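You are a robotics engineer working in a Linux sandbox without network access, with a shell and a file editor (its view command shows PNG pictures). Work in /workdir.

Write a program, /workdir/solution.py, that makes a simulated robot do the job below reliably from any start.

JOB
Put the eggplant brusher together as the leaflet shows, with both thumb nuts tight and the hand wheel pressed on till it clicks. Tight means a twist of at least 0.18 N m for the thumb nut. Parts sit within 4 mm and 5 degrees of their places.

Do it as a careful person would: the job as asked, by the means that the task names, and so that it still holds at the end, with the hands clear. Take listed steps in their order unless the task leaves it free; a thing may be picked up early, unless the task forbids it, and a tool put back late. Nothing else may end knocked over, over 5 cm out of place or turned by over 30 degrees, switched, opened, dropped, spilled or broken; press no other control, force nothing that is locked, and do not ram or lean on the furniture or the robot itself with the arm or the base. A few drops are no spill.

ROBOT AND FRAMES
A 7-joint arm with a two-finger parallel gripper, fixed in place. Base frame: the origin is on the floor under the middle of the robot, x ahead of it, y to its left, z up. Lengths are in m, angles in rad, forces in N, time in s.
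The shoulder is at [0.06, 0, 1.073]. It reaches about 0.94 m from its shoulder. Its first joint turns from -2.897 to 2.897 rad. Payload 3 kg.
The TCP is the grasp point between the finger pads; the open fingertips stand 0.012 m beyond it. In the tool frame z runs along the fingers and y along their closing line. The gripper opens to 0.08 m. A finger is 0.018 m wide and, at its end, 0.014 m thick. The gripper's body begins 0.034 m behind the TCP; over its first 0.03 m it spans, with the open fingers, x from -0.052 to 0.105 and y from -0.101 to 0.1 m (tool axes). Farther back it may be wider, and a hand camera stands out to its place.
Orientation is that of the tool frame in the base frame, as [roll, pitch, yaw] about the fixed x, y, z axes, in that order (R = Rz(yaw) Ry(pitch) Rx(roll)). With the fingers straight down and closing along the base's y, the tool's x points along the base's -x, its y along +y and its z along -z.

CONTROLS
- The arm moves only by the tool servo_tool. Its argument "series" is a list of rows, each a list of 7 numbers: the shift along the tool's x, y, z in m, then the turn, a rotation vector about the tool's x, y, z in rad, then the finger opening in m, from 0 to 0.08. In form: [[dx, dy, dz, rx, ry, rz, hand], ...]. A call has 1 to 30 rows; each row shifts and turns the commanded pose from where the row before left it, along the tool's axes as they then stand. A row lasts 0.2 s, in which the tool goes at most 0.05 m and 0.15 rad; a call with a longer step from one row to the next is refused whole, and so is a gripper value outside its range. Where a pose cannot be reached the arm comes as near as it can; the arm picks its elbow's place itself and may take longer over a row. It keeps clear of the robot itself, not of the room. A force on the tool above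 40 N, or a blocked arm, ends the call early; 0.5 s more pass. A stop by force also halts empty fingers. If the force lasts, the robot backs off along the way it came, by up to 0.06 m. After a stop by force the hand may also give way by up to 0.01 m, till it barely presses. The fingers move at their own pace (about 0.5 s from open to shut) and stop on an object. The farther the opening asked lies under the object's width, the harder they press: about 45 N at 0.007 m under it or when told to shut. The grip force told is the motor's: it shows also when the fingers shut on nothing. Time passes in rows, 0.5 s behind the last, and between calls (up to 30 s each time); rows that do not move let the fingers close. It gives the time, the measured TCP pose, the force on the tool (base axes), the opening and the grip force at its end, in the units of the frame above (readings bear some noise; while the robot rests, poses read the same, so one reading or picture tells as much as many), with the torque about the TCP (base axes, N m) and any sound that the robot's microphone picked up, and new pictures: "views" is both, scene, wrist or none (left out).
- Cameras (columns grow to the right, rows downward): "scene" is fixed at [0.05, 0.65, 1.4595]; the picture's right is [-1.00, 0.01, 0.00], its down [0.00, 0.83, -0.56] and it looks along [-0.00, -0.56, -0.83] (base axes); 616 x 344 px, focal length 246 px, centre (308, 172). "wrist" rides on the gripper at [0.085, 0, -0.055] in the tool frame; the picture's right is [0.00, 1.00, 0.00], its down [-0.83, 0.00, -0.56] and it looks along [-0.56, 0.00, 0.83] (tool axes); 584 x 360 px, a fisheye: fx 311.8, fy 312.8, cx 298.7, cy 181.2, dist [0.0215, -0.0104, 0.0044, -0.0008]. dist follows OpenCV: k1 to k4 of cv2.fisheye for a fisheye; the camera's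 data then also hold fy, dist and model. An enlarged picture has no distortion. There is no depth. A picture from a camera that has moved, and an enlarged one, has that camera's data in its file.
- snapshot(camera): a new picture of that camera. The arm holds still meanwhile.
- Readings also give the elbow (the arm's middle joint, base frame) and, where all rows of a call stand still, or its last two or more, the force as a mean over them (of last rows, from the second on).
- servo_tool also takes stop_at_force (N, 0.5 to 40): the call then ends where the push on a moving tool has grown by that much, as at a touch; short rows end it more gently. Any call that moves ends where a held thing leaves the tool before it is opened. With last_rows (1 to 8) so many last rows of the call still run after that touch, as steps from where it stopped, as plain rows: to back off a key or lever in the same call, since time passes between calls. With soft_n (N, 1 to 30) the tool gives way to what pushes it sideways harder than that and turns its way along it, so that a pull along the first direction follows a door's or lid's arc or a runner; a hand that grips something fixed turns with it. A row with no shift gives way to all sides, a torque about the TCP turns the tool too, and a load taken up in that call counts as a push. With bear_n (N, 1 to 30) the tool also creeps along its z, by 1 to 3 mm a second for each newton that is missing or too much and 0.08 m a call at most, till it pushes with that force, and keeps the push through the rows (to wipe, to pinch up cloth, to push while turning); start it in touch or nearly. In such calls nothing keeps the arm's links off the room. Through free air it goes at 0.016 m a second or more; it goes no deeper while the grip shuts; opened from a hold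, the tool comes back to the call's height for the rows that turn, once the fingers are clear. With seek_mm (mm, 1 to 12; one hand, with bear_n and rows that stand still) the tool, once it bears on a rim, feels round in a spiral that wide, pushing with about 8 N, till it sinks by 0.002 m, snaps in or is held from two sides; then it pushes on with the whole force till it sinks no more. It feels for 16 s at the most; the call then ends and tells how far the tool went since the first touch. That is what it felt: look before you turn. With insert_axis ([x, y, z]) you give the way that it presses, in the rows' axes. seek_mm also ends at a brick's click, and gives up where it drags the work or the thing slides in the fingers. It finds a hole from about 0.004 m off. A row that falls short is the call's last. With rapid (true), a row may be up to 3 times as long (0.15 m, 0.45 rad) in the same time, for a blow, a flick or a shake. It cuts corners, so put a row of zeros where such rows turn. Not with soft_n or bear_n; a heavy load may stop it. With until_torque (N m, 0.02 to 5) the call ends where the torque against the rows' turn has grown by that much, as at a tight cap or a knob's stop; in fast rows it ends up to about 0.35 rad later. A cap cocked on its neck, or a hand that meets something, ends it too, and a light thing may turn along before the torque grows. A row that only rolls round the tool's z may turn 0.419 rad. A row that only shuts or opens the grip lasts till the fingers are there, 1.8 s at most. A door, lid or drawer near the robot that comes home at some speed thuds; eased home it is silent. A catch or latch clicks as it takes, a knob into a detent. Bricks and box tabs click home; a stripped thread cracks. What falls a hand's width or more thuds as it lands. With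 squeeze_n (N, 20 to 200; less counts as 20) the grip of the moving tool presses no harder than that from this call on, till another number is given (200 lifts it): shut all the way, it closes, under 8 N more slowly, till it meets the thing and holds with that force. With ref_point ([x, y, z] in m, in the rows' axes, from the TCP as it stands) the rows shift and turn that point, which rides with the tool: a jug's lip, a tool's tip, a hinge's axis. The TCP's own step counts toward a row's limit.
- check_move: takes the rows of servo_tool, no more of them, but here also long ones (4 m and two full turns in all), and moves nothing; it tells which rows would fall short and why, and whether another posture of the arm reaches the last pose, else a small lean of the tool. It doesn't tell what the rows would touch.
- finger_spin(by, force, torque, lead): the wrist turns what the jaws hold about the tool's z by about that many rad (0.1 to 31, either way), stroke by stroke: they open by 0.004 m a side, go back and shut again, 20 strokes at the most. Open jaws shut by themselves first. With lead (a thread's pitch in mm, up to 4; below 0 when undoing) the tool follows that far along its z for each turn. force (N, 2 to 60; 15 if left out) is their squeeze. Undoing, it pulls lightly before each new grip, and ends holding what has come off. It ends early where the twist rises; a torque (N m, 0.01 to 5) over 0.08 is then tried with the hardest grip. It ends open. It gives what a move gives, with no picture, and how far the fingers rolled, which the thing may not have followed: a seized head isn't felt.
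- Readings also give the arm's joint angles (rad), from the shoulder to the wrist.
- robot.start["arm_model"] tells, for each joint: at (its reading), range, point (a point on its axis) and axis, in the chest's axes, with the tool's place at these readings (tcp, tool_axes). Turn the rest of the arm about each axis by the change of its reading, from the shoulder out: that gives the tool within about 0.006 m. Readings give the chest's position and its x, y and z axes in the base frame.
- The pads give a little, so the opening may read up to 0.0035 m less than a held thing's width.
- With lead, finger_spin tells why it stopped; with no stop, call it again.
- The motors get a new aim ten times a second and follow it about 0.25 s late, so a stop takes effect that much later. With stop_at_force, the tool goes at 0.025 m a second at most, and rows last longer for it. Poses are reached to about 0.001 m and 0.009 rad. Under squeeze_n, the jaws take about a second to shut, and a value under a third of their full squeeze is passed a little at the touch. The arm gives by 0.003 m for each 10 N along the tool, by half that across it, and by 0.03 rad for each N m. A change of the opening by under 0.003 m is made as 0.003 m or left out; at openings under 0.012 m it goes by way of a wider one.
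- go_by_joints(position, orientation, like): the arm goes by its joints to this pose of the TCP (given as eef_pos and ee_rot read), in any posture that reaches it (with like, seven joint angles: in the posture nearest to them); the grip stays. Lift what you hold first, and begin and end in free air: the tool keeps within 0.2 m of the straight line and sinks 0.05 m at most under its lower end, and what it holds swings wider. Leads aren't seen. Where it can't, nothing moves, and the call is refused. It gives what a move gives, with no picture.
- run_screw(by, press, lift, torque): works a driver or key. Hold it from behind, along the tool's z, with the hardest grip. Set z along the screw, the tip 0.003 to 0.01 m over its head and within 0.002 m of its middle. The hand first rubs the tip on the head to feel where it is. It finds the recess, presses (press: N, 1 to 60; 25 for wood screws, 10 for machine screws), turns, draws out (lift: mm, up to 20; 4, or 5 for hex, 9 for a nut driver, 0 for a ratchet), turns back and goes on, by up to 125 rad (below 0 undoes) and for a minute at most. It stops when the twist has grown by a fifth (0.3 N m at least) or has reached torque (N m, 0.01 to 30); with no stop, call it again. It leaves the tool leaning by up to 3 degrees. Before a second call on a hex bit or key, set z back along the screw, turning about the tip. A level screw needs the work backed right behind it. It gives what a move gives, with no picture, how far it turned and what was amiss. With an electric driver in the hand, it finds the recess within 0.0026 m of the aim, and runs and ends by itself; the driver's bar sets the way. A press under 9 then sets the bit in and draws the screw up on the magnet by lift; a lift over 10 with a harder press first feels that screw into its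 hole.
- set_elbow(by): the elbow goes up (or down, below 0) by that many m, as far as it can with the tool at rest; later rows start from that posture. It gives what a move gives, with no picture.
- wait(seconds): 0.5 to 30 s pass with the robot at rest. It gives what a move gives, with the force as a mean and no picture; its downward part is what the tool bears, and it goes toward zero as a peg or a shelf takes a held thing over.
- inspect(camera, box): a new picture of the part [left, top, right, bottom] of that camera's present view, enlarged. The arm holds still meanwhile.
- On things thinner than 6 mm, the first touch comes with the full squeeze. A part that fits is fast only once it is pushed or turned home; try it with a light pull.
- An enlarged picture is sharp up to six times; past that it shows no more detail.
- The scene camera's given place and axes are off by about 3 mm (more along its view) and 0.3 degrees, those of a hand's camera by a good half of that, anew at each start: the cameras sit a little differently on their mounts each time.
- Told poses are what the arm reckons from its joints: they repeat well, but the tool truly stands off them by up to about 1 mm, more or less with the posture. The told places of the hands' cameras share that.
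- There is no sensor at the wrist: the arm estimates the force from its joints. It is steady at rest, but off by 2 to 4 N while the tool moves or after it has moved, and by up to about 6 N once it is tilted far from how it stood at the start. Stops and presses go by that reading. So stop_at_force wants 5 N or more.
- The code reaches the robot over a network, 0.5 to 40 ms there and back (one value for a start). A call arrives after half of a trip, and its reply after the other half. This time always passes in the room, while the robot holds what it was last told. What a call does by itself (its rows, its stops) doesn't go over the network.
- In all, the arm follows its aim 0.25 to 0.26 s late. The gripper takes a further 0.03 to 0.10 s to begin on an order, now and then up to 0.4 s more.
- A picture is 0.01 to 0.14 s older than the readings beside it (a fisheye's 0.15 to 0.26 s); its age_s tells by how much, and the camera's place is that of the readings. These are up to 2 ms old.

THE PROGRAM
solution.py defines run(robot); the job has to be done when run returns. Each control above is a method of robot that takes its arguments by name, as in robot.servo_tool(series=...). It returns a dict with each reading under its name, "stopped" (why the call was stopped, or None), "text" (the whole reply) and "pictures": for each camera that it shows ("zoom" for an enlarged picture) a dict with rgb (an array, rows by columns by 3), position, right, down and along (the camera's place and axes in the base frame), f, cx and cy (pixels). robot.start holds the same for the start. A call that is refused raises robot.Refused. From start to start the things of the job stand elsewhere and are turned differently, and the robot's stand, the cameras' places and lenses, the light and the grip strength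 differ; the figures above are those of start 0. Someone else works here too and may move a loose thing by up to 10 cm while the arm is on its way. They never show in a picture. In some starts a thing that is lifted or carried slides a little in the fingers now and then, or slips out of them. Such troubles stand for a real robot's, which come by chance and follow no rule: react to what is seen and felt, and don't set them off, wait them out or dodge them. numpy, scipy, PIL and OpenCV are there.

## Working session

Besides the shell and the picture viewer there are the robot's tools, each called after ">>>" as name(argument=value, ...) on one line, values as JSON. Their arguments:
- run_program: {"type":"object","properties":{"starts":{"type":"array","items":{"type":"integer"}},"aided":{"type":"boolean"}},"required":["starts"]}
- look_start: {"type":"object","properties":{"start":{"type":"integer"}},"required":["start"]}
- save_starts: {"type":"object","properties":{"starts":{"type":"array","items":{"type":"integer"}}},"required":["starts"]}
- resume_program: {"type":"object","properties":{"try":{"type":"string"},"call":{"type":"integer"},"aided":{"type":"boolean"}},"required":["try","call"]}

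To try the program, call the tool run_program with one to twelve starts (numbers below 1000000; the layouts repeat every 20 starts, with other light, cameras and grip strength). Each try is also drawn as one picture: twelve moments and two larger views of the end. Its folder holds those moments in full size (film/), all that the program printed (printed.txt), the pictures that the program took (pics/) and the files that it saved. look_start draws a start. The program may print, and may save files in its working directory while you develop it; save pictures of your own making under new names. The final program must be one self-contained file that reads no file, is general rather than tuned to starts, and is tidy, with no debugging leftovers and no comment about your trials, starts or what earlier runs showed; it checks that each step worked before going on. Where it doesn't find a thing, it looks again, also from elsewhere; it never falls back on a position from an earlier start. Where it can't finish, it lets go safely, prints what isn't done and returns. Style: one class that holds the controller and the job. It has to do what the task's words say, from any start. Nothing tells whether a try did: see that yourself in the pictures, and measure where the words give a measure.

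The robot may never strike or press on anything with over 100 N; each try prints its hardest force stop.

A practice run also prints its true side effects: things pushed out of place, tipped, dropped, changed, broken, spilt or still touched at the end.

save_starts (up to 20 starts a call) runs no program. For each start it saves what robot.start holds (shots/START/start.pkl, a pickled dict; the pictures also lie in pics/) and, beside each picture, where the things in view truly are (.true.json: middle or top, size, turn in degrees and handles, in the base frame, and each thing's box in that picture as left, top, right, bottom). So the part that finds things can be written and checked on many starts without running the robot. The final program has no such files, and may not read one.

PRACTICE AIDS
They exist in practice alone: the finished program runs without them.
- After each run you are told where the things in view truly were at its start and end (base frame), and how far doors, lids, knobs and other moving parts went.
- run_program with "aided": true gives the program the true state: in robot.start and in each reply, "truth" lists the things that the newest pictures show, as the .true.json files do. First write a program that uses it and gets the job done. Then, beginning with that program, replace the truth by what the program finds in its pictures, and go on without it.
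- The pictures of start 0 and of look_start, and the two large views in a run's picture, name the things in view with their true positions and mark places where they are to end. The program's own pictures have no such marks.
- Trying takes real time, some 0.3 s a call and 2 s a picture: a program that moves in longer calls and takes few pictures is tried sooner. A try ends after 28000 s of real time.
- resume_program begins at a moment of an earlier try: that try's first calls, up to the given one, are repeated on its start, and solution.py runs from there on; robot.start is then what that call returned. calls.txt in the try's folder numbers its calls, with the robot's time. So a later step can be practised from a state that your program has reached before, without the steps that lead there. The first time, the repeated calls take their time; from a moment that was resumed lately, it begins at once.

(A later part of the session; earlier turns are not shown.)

View /workdir/v/sheet0.png

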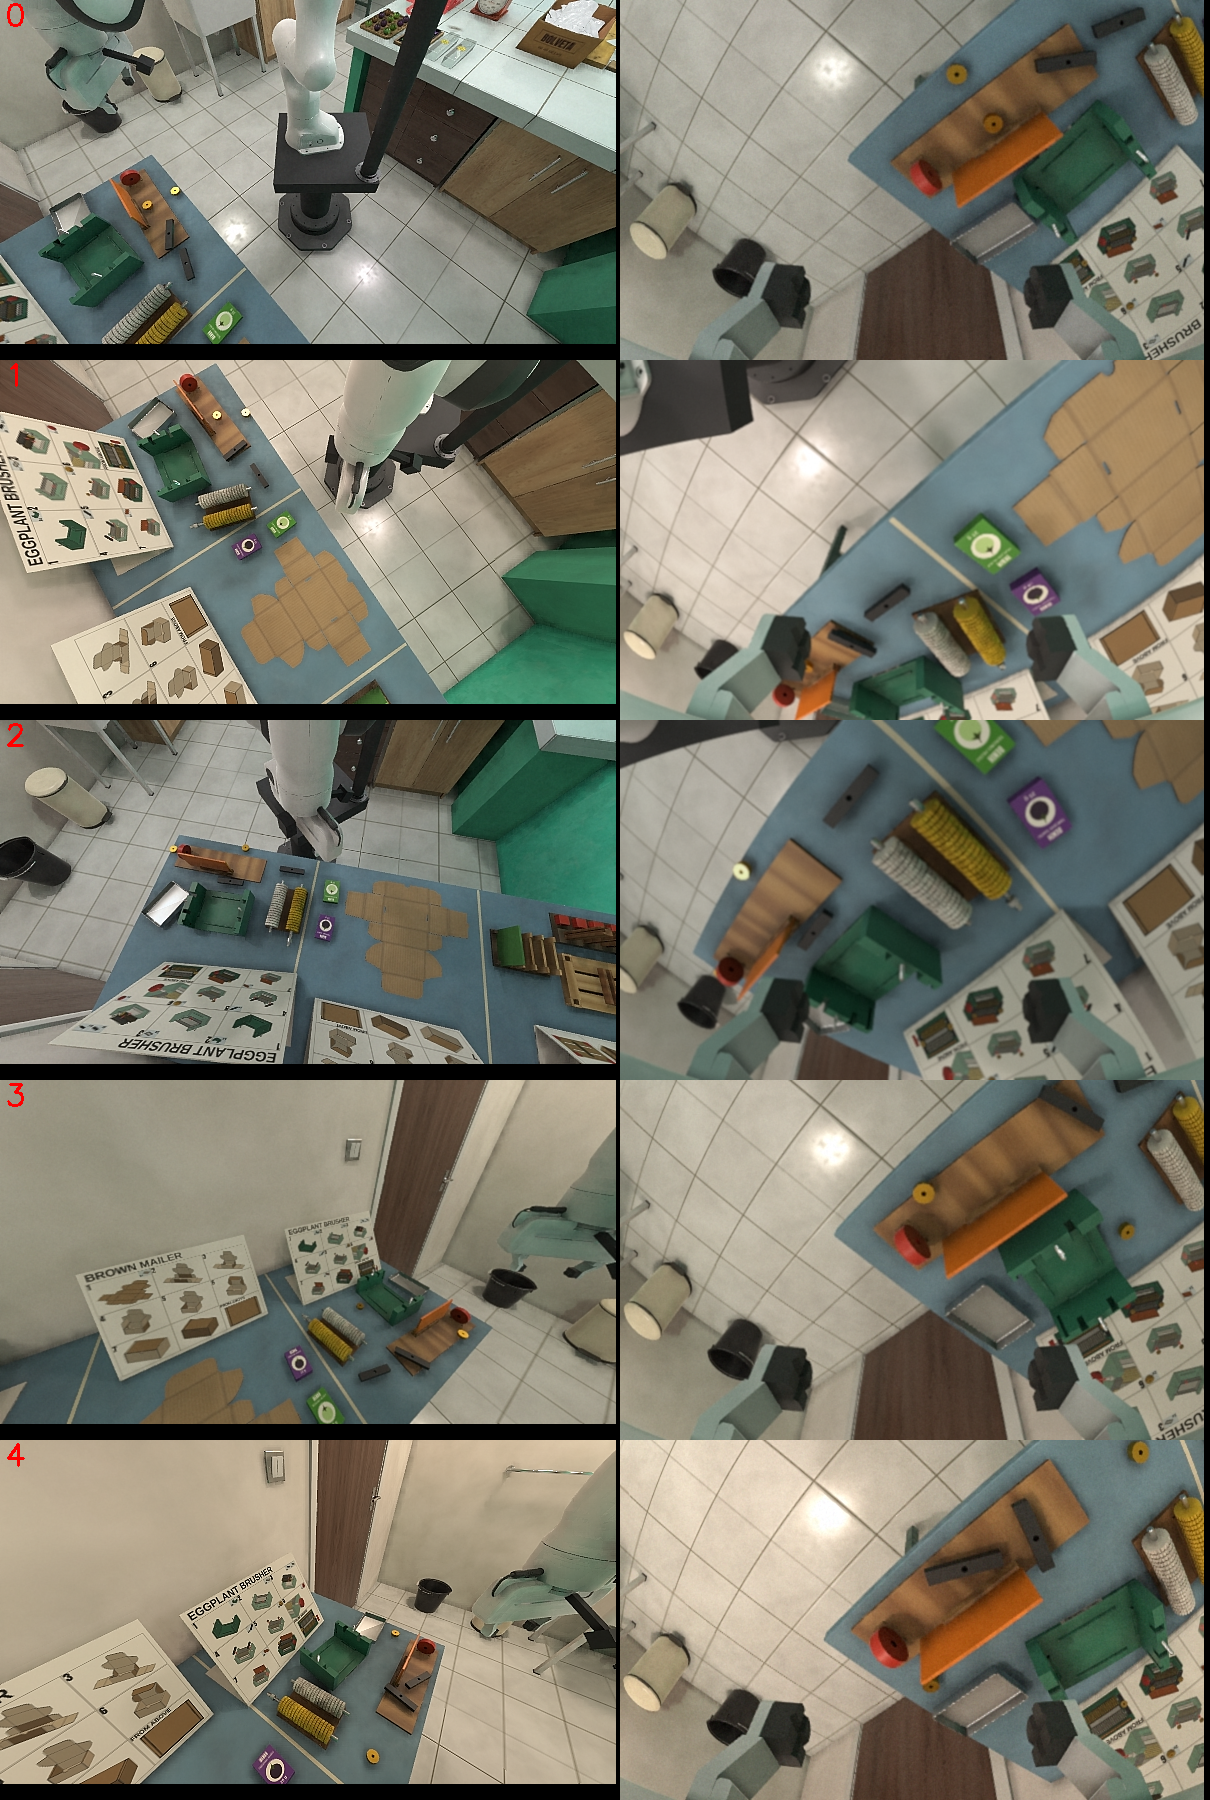

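View /workdir/v/sheet1.png

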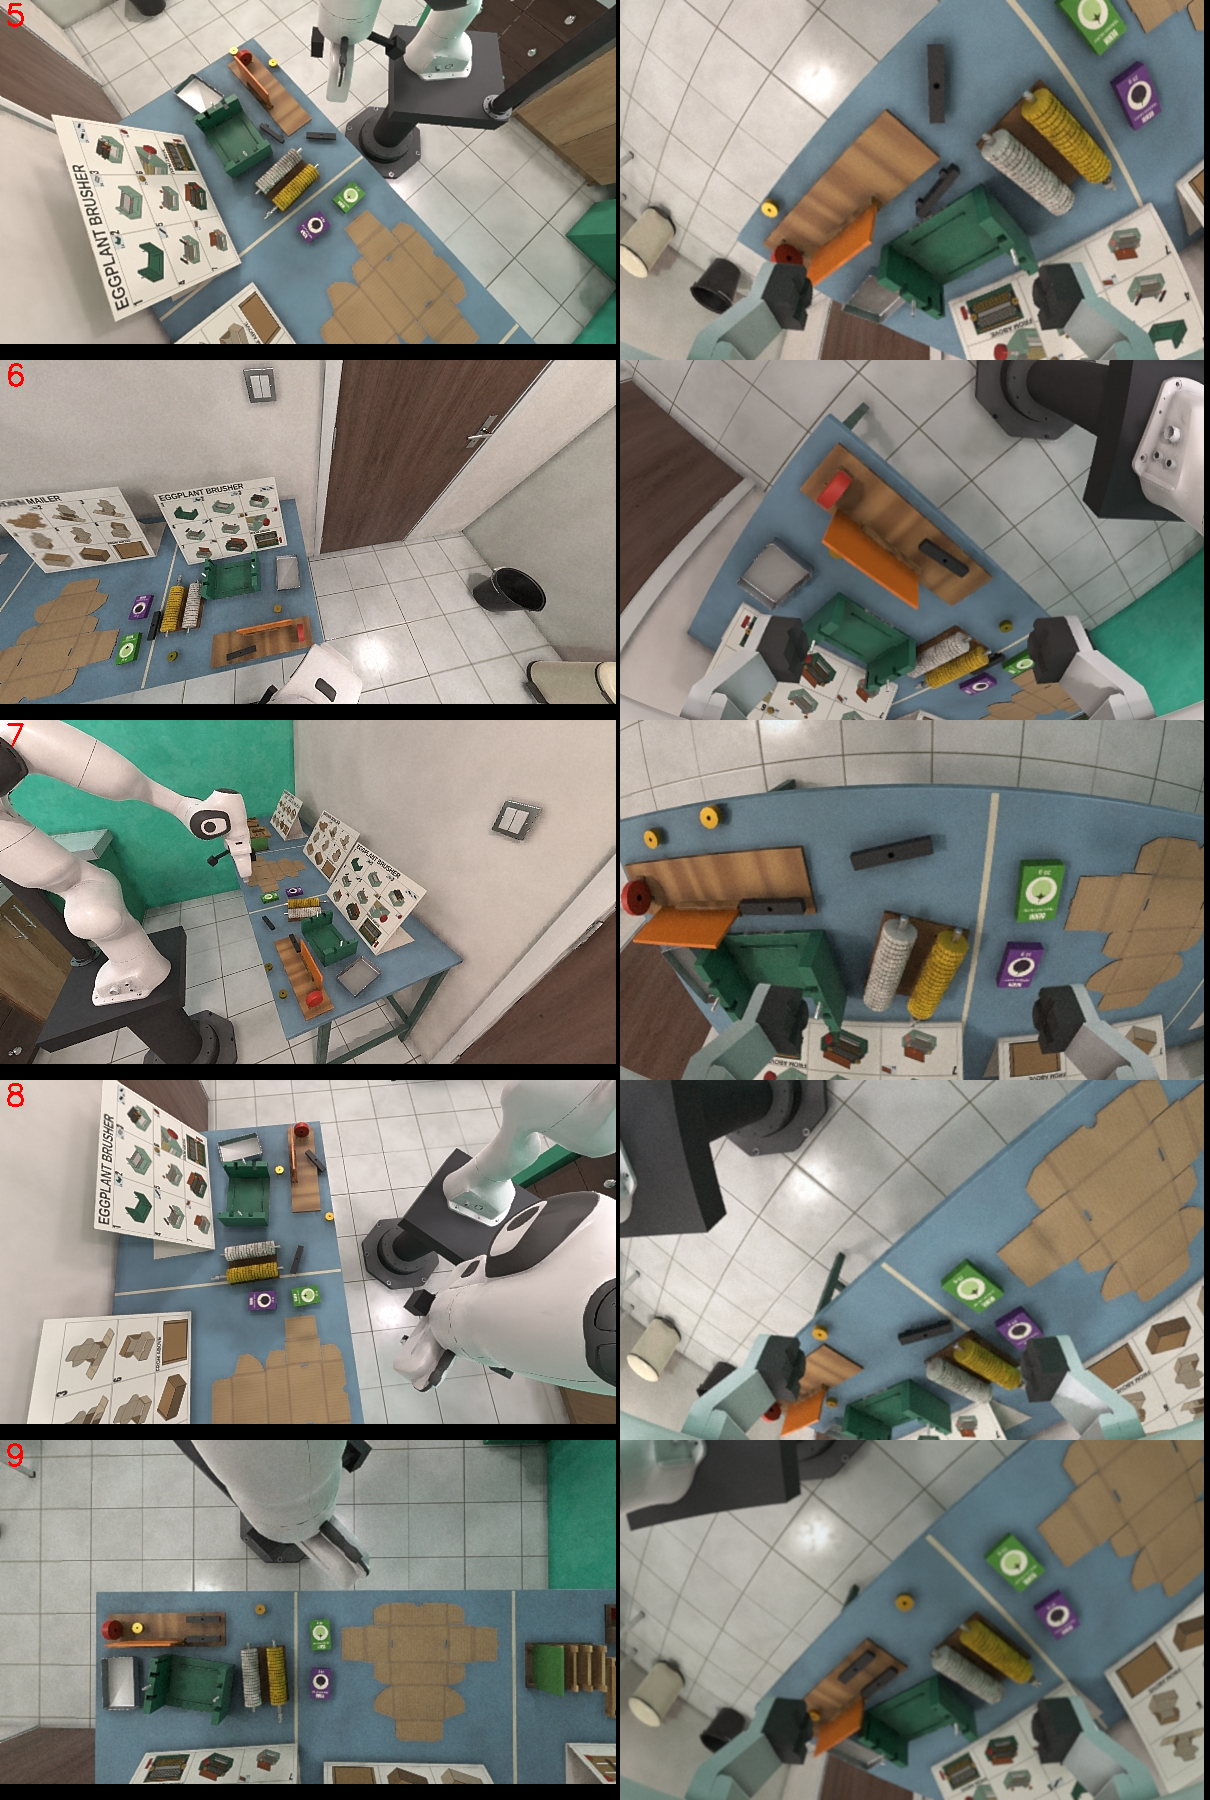

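View /workdir/v/sheet2.png

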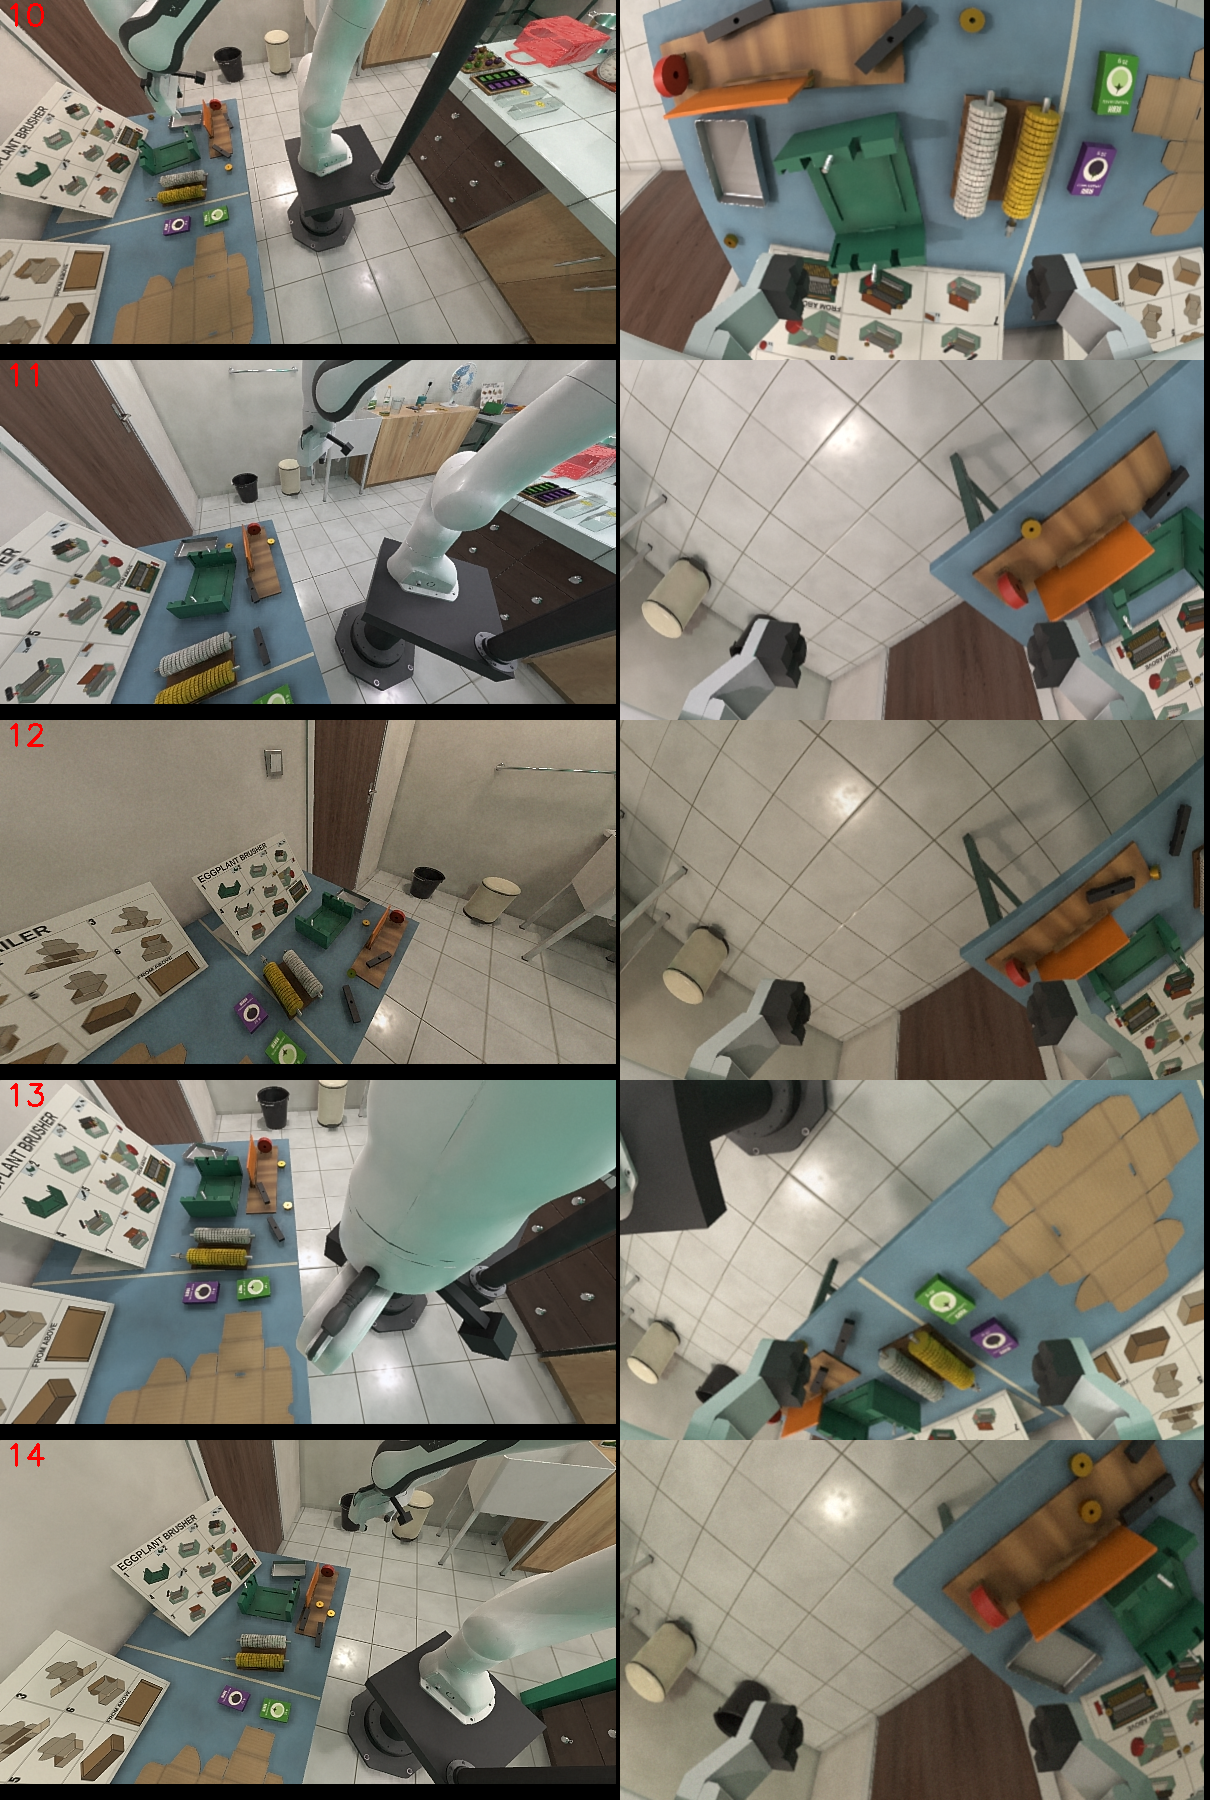

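View /workdir/v/sheet3.png

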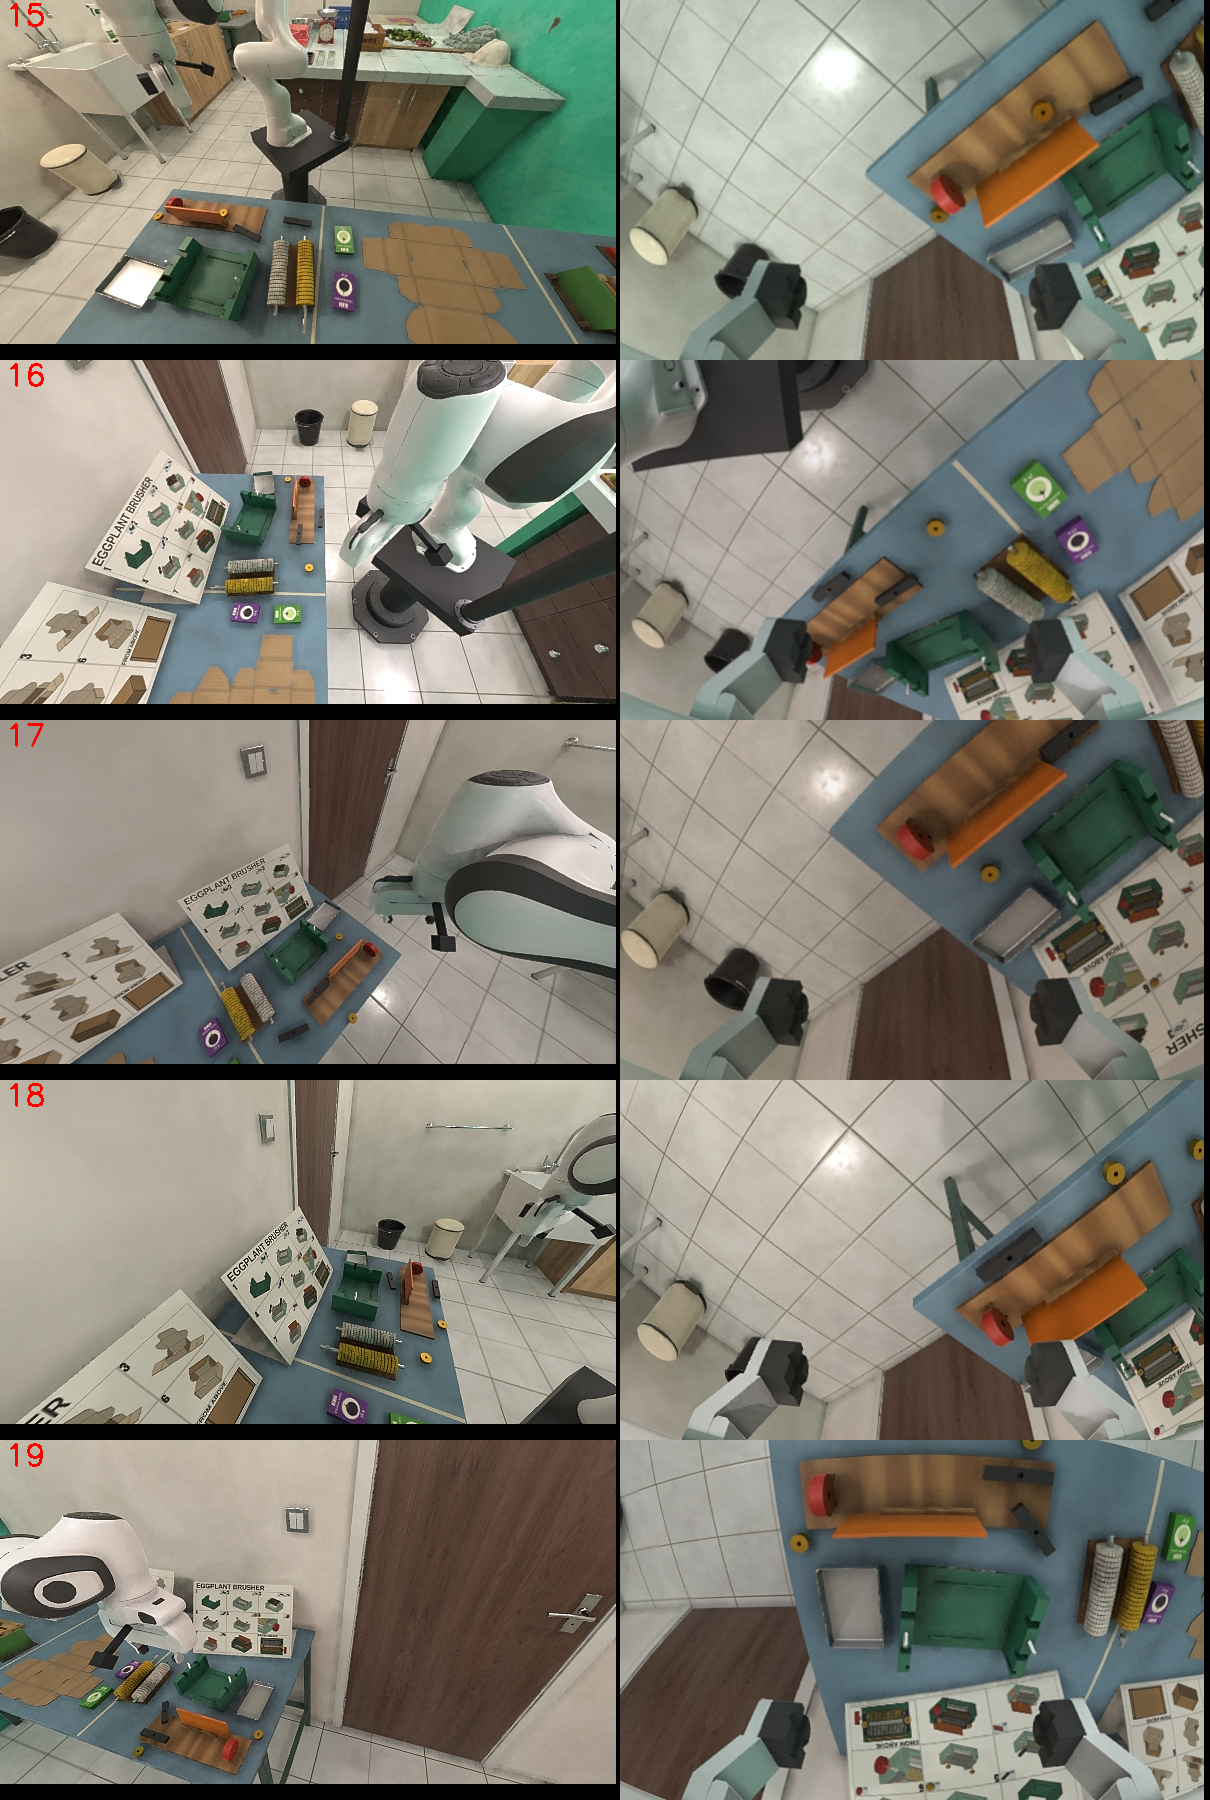

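```bash
cd /workdir; cat > dev/lay.py <<'E'
import pickle,json,numpy as np
def truth(s):
    T={}
    for c in ['scene','wrist']:
        for t in json.load(open(f'shots/{s}/pics/000_{c}.true.json'))['things']:
            T[(t['name'],tuple(t['centre']))]=t
    return list(T.values())
if __name__=='__main__':
  names=set()
  for s in range(20):
    T=truth(s); names|={(t['name'],tuple(t['size'])) for t in T}
    print(s,' | '.join('%s %.2f %.2f %d'%(t['name'].split()[-1][:5] if 'brush' not in t['name'].split()[-1] else t['name'][:5],*t['centre'][:2],t['yaw'])+('*' if t['name'] in('thumb nut','bearing keeper') and t['foot_top_z'][0]>0.742 else '')+(' T%d'%t['tilt'] if t['tilt'] not in(0,90) else '') for t in T if t['name'].split()[-1] in('frame','pan','brush','keeper','guard','nut','wheel')))
  print(sorted(names))
E
python3 dev/lay.py
```

```text
0 frame 0.62 0.46 -39 | pan 0.76 0.33 -47 | drive 0.41 0.65 -38 | short 0.46 0.60 -38 | keepe 0.38 0.47 -150 | keepe 0.45 0.39 15* | guard 0.58 0.31 -48 | nut 0.48 0.25 149 | nut 0.54 0.30 -164* | wheel 0.62 0.21 -138Traceback (most recent call last):
  File "/workdir/dev/lay.py", line 11, in <module>
    T=truth(s); names|={(t['name'],tuple(t['size'])) for t in T}
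                                         ~^^^^^^^^
KeyError: 'size'
```

```bash
cd /workdir; sed -i "s/tuple(t\['size'\])/tuple(t.get('size',()))/" dev/lay.py; python3 dev/lay.py
```

```text
0 frame 0.62 0.46 -39 | pan 0.76 0.33 -47 | drive 0.41 0.65 -38 | short 0.46 0.60 -38 | keepe 0.38 0.47 -150 | keepe 0.45 0.39 15* | guard 0.58 0.31 -48 | nut 0.48 0.25 149 | nut 0.54 0.30 -164* | wheel 0.62 0.21 -138
1 frame 0.69 0.43 -53 | pan 0.83 0.28 63 | drive 0.50 0.56 -62 | short 0.52 0.49 -62 | keepe 0.53 0.34 144* | keepe 0.43 0.40 -135 | guard 0.68 0.23 -42 | nut 0.53 0.19 116 | nut 0.62 0.23 143* | wheel 0.74 0.14 -132
2 frame 0.54 0.33 -42 | pan 0.68 0.20 22 | drive 0.34 0.48 -45 | short 0.37 0.42 -45 | keepe 0.26 0.33 -133 | keepe 0.46 0.25 -130 | guard 0.50 0.16 -45 | nut 0.35 0.15 43 | nut 0.58 0.01 81 | wheel 0.55 0.06 -135
3 frame 0.62 0.47 -138 | pan 0.73 0.36 -132 | drive 0.40 0.68 -33 | short 0.45 0.63 -33 | keepe 0.39 0.43 -20* | keepe 0.33 0.53 30 | guard 0.53 0.34 -49 | nut 0.56 0.57 -136 | nut 0.51 0.25 -177* | wheel 0.58 0.23 -139
4 frame 0.62 0.50 -54 | pan 0.74 0.32 -42 | drive 0.44 0.64 -41 | short 0.48 0.58 -41 | keepe 0.45 0.35 122* | keepe 0.49 0.28 18* | guard 0.55 0.29 -46 | nut 0.34 0.48 -141 | nut 0.69 0.24 -36 | wheel 0.60 0.18 -136
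5 frame 0.64 0.37 -50 | pan 0.78 0.23 148 | drive 0.45 0.51 -38 | short 0.49 0.46 -38 | keepe 0.39 0.33 -88 | keepe 0.53 0.33 -117 | guard 0.60 0.20 -45 | nut 0.57 0.09 -140 | nut 0.70 0.05 55 | wheel 0.66 0.09 -135
6 frame 0.43 -0.55 -134 | pan 0.28 -0.68 -49 | drive 0.54 -0.35 -136 | short 0.48 -0.39 -136 | keepe 0.23 -0.39 141* | keepe 0.54 -0.27 -135 | guard 0.20 -0.49 -135 | nut 0.41 -0.25 129 | nut 0.22 -0.55 31 | wheel 0.10 -0.54 135
7 frame 0.71 -0.11 -85 | pan 0.74 -0.29 -164 | drive 0.71 0.12 -107 | short 0.68 0.06 -107 | keepe 0.51 0.08 13 | keepe 0.58 -0.08 1* | guard 0.59 -0.21 -89 | nut 0.46 -0.14 20 | nut 0.47 -0.26 67 | wheel 0.56 -0.32 -179
8 frame 0.60 0.49 -51 | pan 0.75 0.36 56 | drive 0.43 0.67 -43 | short 0.47 0.62 -43 | keepe 0.52 0.24 80 T8 | keepe 0.35 0.55 22 | guard 0.58 0.28 -47 | nut 0.59 0.34 29 | nut 0.35 0.37 -127 | wheel 0.62 0.18 -137
9 frame 0.59 0.40 126 | pan 0.74 0.25 47 | drive 0.42 0.55 -41 | short 0.46 0.49 -41 | keepe 0.45 0.29 46* | keepe 0.48 0.33 46* | guard 0.58 0.24 -44 | nut 0.32 0.38 144 | nut 0.59 0.18 172* | wheel 0.64 0.14 -134
10 frame 0.62 -0.17 -169 | pan 0.58 -0.36 175 | drive 0.59 0.04 -94 | short 0.57 -0.02 -94 | keepe 0.39 -0.30 -166 T8 | keepe 0.43 -0.13 43 T8 | guard 0.47 -0.30 -89 | nut 0.41 -0.04 -31 | nut 0.74 -0.43 155 | wheel 0.44 -0.41 -179
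11 frame 0.64 0.35 -55 | pan 0.80 0.26 -145 | drive 0.47 0.56 -41 | short 0.51 0.51 -41 | keepe 0.38 0.42 54 | keepe 0.50 0.31 55* | guard 0.60 0.20 -45 | nut 0.70 0.20 -67 | nut 0.57 0.11 -108 T11 | wheel 0.66 0.09 -135
12 frame 0.71 0.40 -43 | pan 0.83 0.25 45 | drive 0.48 0.56 -57 | short 0.51 0.50 -57 | keepe 0.53 0.25 22* | keepe 0.42 0.37 -85 | guard 0.64 0.21 -42 | nut 0.50 0.34 -133 T50 | nut 0.69 0.23 -116 | wheel 0.70 0.11 -132
13 frame 0.62 0.42 -49 | pan 0.81 0.33 22 | drive 0.43 0.59 -52 | short 0.46 0.53 -52 | keepe 0.38 0.41 -112 | keepe 0.50 0.34 62* | guard 0.61 0.28 -47 | nut 0.56 0.19 41 | nut 0.41 0.32 12 | wheel 0.65 0.17 -137
14 frame 0.58 0.35 -132 | pan 0.70 0.22 -119 | drive 0.38 0.50 -33 | short 0.43 0.45 -33 | keepe 0.36 0.27 -129 T8 | keepe 0.44 0.29 44* | guard 0.54 0.20 -46 | nut 0.42 0.19 27 | nut 0.47 0.21 131* | wheel 0.59 0.09 -136
15 frame 0.53 0.41 -49 | pan 0.69 0.29 -52 | drive 0.34 0.56 -38 | short 0.38 0.50 -38 | keepe 0.40 0.35 29 T8 | keepe 0.26 0.41 -138 | guard 0.50 0.23 -45 | nut 0.61 0.12 -95 T10 | nut 0.43 0.24 169* | wheel 0.55 0.13 -135
16 frame 0.58 0.45 -56 | pan 0.72 0.29 146 | drive 0.38 0.62 -40 | short 0.42 0.57 -40 | keepe 0.41 0.24 40 | keepe 0.41 0.36 -138* | guard 0.54 0.27 -45 | nut 0.29 0.43 -151 | nut 0.67 0.20 -113 | wheel 0.59 0.17 -135
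17 frame 0.54 0.55 -43 | pan 0.71 0.45 -37 | drive 0.35 0.73 -49 | short 0.38 0.67 -49 | keepe 0.29 0.54 23 | keepe 0.40 0.47 44* | guard 0.50 0.38 -46 | nut 0.33 0.37 -72 | nut 0.61 0.39 -116 | wheel 0.55 0.28 -136
18 frame 0.62 0.27 -46 | pan 0.78 0.15 147 | drive 0.42 0.41 -40 | short 0.47 0.35 -40 | keepe 0.62 0.11 57 | keepe 0.52 -0.01 -136 | guard 0.57 0.09 -45 | nut 0.40 0.11 24 | nut 0.35 0.24 60 | wheel 0.62 -0.01 -135
19 frame 0.67 -0.16 -95 | pan 0.66 -0.33 0 | drive 0.62 0.12 -82 | short 0.61 0.06 -82 | keepe 0.46 -0.11 0* | keepe 0.53 -0.07 134 T8 | guard 0.52 -0.24 -90 | nut 0.41 -0.09 -105 | nut 0.55 -0.40 -107 | wheel 0.48 -0.35 180
[('bearing keeper', (0.018, 0.09, 0.02)), ('brown mailer front wall', ()), ('brown mailer right front ear', ()), ('brown mailer right inner wall', ()), ('brown mailer right outer wall', ()), ('brown mailer right wall top', ()), ('brusher frame', (0.192, 0.14, 0.102)), ('dirt pan', (0.141, 0.089, 0.022)), ('drive brush', (0.042, 0.042, 0.214)), ('fittings board', (0.33, 0.094, 0.024)), ('hand wheel', (0.054, 0.054, 0.019)), ('roller rest', (0.116, 0.15, 0.013)), ('seed packet', (0.052, 0.08, 0.018)), ('short brush', (0.042, 0.042, 0.183)), ('splash guard', (0.166, 0.005, 0.085)), ('thumb nut', (0.027, 0.027, 0.016))]
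```

```bash
cd /workdir; cat > dev/base.py <<'E'
import numpy as np, cv2, pickle
from scipy.spatial.transform import Rotation as Rot

def down(psi, pitch=0.0):
    """fingers down, camera looking along heading psi; pitch>0 swings the fingers forward"""
    R = np.array([[-1,0,0],[0,1,0],[0,0,-1.]])
    return Rot.from_euler('z',psi).as_matrix() @ Rot.from_euler('y',-pitch).as_matrix() @ R

class B:
    def __init__(s, robot):
        s.r=robot; s.last=robot.start; s.grip=s.last['finger_gap']; s.n=0; s.log=[]
    def pose(s):
        return np.array(s.last['eef_pos'],float), Rot.from_euler('xyz',s.last['ee_rot']).as_matrix()
    def rows(s,p,R,step=0.045,turn=0.14,grip=None):
        p0,R0=s.pose(); 
        if R is None: R=R0
        if grip is not None: s.grip=grip
        rv=Rot.from_matrix(R0.T@R).as_rotvec()
        n=max(1,int(np.ceil(max(np.linalg.norm(p-p0)/step,np.linalg.norm(rv)/turn))))
        rows=[]
        for i in range(n):
            Ri=R0@Rot.from_rotvec(rv*i/n).as_matrix()
            rows.append([*(Ri.T@(p-p0)/n),*(rv/n),s.grip])
        return [[float(x) for x in r] for r in rows]
    def move(s,p,R=None,step=0.045,grip=None,**kw):
        rows=s.rows(np.array(p,float),R,step,grip=grip)
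        for i in range(0,len(rows),30):
            s.last=s.r.servo_tool(series=rows[i:i+30],**kw)
            if s.last['stopped']: print('STOP',s.last['stopped']); break
        return s.last
    def hand(s,g,n=4,**kw):
        s.grip=g; s.last=s.r.servo_tool(series=[[0,0,0,0,0,0,g]]*n,**kw); return s.last
    def keep(s,name,pic,res):
        s.log.append(dict(name=name,pic=pic,truth=res.get('truth'),pos=s.last['eef_pos'],rot=s.last['ee_rot']))
    def snap(s,name,cam='wrist'):
        r=s.r.snapshot(camera=cam); s.keep(name,r['pictures'][cam],r); return r
    def zoom(s,name,box,cam='wrist'):
        r=s.r.inspect(camera=cam,box=[int(b) for b in box]); s.keep(name,r['pictures']['zoom'],r); return r
    def save(s):
        pickle.dump(s.log,open('log.pkl','wb'))
E
cat > dev/e1.py <<'E'
def run(robot):
    b=B(robot)
    print(robot.start.get('truth'))
    b.move([0.72,-0.13,1.06],down(0,0.25))
    r=b.snap('leaf'); print(r['text'])
    for x in (100,230,360):
        for y in (20,120,220):
            r=b.zoom('z',[x,y,x+150,y+110])
    print(r['text'], {k:(v if k!='rgb' else v.shape) for k,v in r['pictures']['zoom'].items()})
    b.save()
E
cat dev/base.py dev/e1.py > solution.py
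```

```text
(no output)
```

>>> run_program(starts=[19], aided=true)

```text
start 19: the program crashed; ended at 0 s after 1 calls; force stops 0; side effects: none; picture: runs/003_start19/film.png
truly, at the start (base frame, m): brusher frame middle [0.667, -0.16, 0.791], turned -95.0 degrees; dirt pan middle [0.657, -0.331, 0.751], turned 0.0 degrees; drive brush middle [0.62, 0.125, 0.769], turned -82.0 degrees; short brush middle [0.613, 0.055, 0.769], turned -82.0 degrees; bearing keeper middle [0.457, -0.106, 0.758], turned 0.0 degrees; bearing keeper middle [0.53, -0.075, 0.754], turned 134.0 degrees; splash guard middle [0.516, -0.24, 0.79], turned -90.0 degrees; thumb nut middle [0.41, -0.091, 0.748], turned -105.0 degrees; thumb nut middle [0.549, -0.395, 0.748], turned -107.0 degrees; hand wheel middle [0.481, -0.348, 0.775], turned 180.0 degrees; fittings board middle [0.485, -0.218, 0.752], turned -90.0 degrees
truly, at the end (base frame, m): brusher frame middle [0.667, -0.16, 0.791], turned -95.0 degrees; dirt pan middle [0.657, -0.331, 0.751], turned 0.0 degrees; drive brush middle [0.62, 0.125, 0.769], turned -82.0 degrees; short brush middle [0.613, 0.055, 0.769], turned -82.0 degrees; bearing keeper middle [0.457, -0.106, 0.758], turned 0.0 degrees; bearing keeper middle [0.53, -0.075, 0.754], turned 134.0 degrees; splash guard middle [0.516, -0.24, 0.79], turned -90.0 degrees; thumb nut middle [0.41, -0.091, 0.748], turned -105.0 degrees; thumb nut middle [0.549, -0.395, 0.748], turned -107.0 degrees; hand wheel middle [0.481, -0.348, 0.775], turned 180.0 degrees; fittings board middle [0.485, -0.218, 0.752], turned -90.0 degrees
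[{'name': 'brusher frame', 'centre': [0.667, -0.16, 0.791], 'size': [0.192, 0.14, 0.102], 'yaw': -95.0, 'tilt': 0, 'foot_top_z': [0.74, 0.842]}, {'name': 'dirt pan', 'centre': [0.657, -0.331, 0.751], 'size': [0.141, 0.089, 0.022], 'yaw': 0.0, 'tilt': 0, 'foot_top_z': [0.74, 0.762]}, {'name': 'drive brush', 'centre': [0.62, 0.125, 0.769], 'size': [0.042, 0.042, 0.214], 'yaw': -82.0, 'tilt': 90, 'foot_top_z': [0.747, 0.791]}, {'name': 'short brush', 'centre': [0.613, 0.055, 0.769], 'size': [0.042, 0.042, 0.183], 'yaw': -82.0, 'tilt': 90, 'foot_top_z': [0.747, 0.791]}, {'name': 'bearing keeper', 'centre': [0.457, -0.106, 0.758], 'size': [0.018, 0.09, 0.02], 'yaw': 0.0, 'tilt': 0, 'foot_top_z': [0.748, 0.768]}, {'name': 'bearing keeper', 'centre': [0.53, -0.075, 0.754], 'size': [0.018, 0.09, 0.02], 'yaw': 134.0, 'tilt': 8, 'foot_top_z': [0.738, 0.77]}, {'name': 'splash guard', 'centre': [0.516, -0.24, 0.79], 'size': [0.166, 0.005, 0.085], 'yaw': -90.0, 'tilt': 0, 'foot_top_z': [0.748, 0.833]}, {'name': 'thumb nut', 'centre': [0.41, -0.091, 0.748], 'size': [0.027, 0.027, 0.016], 'yaw': -105.0, 'tilt': 0, 'foot_top_z': [0.74, 0.756]}, {'name': 'thumb nut', 'centre': [0.549, -0.395, 0.748], 'size': [0.027, 0.027, 0.016], 'yaw': -107.0, 'tilt': 0, 'foot_top_z': [0.74, 0.756]}, {'name': 'hand wheel', 'centre': [0.481, -0.348, 0.775], 'size': [0.054, 0.054, 0.019], 'yaw': 180.0, 'tilt': 90, 'foot_top_z': [0.747, 0.803]}, {'name': 'fittings board', 'centre': [0.485, -0.218, 0.752], 'size': [0.33, 0.094, 0.024], 'yaw': -90.0, 'tilt': 0, 'foot_top_z': [0.74, 0.764]}]
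Traceback (most recent call last):
  File "solution.py", line 44, in run
    b.move([0.72,-0.13,1.06],down(0,0.25))
    ~~~~~~^^^^^^^^^^^^^^^^^^^^^^^^^^^^^^^^
  File "solution.py", line 28, in move
    s.last=s.r.servo_tool(series=rows[i:i+30],**kw)
           ~~~~~~~~~~~~~~^^^^^^^^^^^^^^^^^^^^^^^^^^
Refused: 0.0801 is not a number from 0 to 0.08
```

```bash
cd /workdir; sed -i "s/s.grip=s.last\['finger_gap'\]/s.grip=min(0.08,s.last['finger_gap'])/" dev/base.py; sed -i "/print(robot.start.get('truth'))/d" dev/e1.py; cat dev/base.py dev/e1.py > solution.py
```

```text
(no output)
```

>>> run_program(starts=[19], aided=true)

```text
start 19: the program ran to its end; ended at 2 s after 11 calls; force stops 0; side effects: none; picture: runs/004_start19/film.png
truly, at the start (base frame, m): brusher frame middle [0.667, -0.16, 0.791], turned -95.0 degrees; dirt pan middle [0.657, -0.331, 0.751], turned 0.0 degrees; drive brush middle [0.62, 0.125, 0.769], turned -82.0 degrees; short brush middle [0.613, 0.055, 0.769], turned -82.0 degrees; bearing keeper middle [0.457, -0.106, 0.758], turned 0.0 degrees; bearing keeper middle [0.53, -0.075, 0.754], turned 134.0 degrees; splash guard middle [0.516, -0.24, 0.79], turned -90.0 degrees; thumb nut middle [0.41, -0.091, 0.748], turned -105.0 degrees; thumb nut middle [0.549, -0.395, 0.748], turned -107.0 degrees; hand wheel middle [0.481, -0.348, 0.775], turned 180.0 degrees; fittings board middle [0.485, -0.218, 0.752], turned -90.0 degrees
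truly, at the end (base frame, m): brusher frame middle [0.667, -0.16, 0.791], turned -95.0 degrees; dirt pan middle [0.657, -0.331, 0.751], turned 0.0 degrees; drive brush middle [0.62, 0.125, 0.769], turned -82.0 degrees; short brush middle [0.613, 0.055, 0.769], turned -82.0 degrees; bearing keeper middle [0.457, -0.106, 0.758], turned 0.0 degrees; bearing keeper middle [0.53, -0.075, 0.754], turned 134.0 degrees; splash guard middle [0.516, -0.24, 0.79], turned -90.0 degrees; thumb nut middle [0.41, -0.091, 0.748], turned -105.0 degrees; thumb nut middle [0.549, -0.395, 0.748], turned -107.0 degrees; hand wheel middle [0.481, -0.348, 0.775], turned 180.0 degrees; brusher leaflet middle [0.936, -0.153, 0.873], turned -78.0 degrees; roller rest middle [0.609, 0.09, 0.747], turned -82.0 degrees; fittings board middle [0.485, -0.218, 0.752], turned -90.0 degrees
taken
2.77 times; it has an f, cx and cy of its own {'position': array([ 0.6243, -0.1296,  1.0931]), 'right': array([ 0.0012,  1.    , -0.0024]), 'down': array([0.6607, 0.001 , 0.7506]), 'along': array([ 0.7506, -0.0025, -0.6607]), 'f': 865.1, 'cx': -173.3, 'cy': -28.4, 'age_s': 0.204, 'rgb': (584, 584, 3)}
```

```bash
cd /workdir; ls -R runs/004_start19; cat runs/004_start19/calls.txt; python3 - <<'E'
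import pickle,cv2,numpy as np
L=pickle.load(open('runs/004_start19/log.pkl','rb'))
for l in L: print(l['name'],l['pic']['rgb'].shape,l['pic']['f'],l['pic']['cx'],l['pic']['cy'],l['pic']['along'])
Z=[l['pic']['rgb'][::-1,::-1,::-1] for l in L[1:]]
cv2.imwrite('v/a.png',np.vstack([np.hstack([Z[i*3+j] for i in (2,1,0)]) for j in (2,1,0)]))
cv2.imwrite('v/b.png',L[0]['pic']['rgb'][:,:,::-1])
E
```

```text
runs/004_start19:
calls.txt
film
film.png
log.pkl
pics
printed.txt
solution.py

runs/004_start19/film:
00_0s.png
01_0s.png
02_0s.png
03_0s.png
04_0s.png
05_0s.png
06_2s.png
07_2s.png
08_2s.png
09_2s.png
10_2s.png
11_2s.png

runs/004_start19/pics:
000_scene.json
000_scene.png
000_wrist.json
000_wrist.png
002_wrist.json
002_wrist.png
003_zoom.json
003_zoom.png
004_zoom.json
004_zoom.png
005_zoom.json
005_zoom.png
006_zoom.json
006_zoom.png
007_zoom.json
007_zoom.png
008_zoom.json
008_zoom.png
009_zoom.json
009_zoom.png
010_zoom.json
010_zoom.png
011_zoom.json
011_zoom.png
1 1.7 s servo_tool
2 1.8 s snapshot
3 1.8 s inspect
4 1.8 s inspect
5 1.8 s inspect
6 1.9 s inspect
7 1.9 s inspect
8 1.9 s inspect
9 2.0 s inspect
10 2.0 s inspect
11 2.0 s inspect
leaf (360, 584, 3) 311.8 298.7 181.2 [ 0.7498 -0.0038 -0.6615]
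z (584, 584, 3) 885.6 724.3 658.4 [ 0.7496 -0.0034 -0.6618]
z (584, 584, 3) 994.8 740.3 315.2 [ 0.7495 -0.0031 -0.662 ]
z (584, 584, 3) 904.0 726.8 -36.1 [ 0.7494 -0.0027 -0.6621]
z (584, 584, 3) 1088.4 266.3 695.4 [ 0.7496 -0.0026 -0.6619]
z (584, 584, 3) 1176.6 266.3 316.3 [ 0.7499 -0.0025 -0.6615]
z (584, 584, 3) 1104.0 266.1 -66.8 [ 0.7501 -0.0025 -0.6614]
z (584, 584, 3) 845.5 -169.8 649.0 [ 0.7504 -0.0025 -0.661 ]
z (584, 584, 3) 958.3 -190.7 314.9 [ 0.7505 -0.0025 -0.6608]
z (584, 584, 3) 865.1 -173.3 -28.4 [ 0.7506 -0.0025 -0.6607]
```

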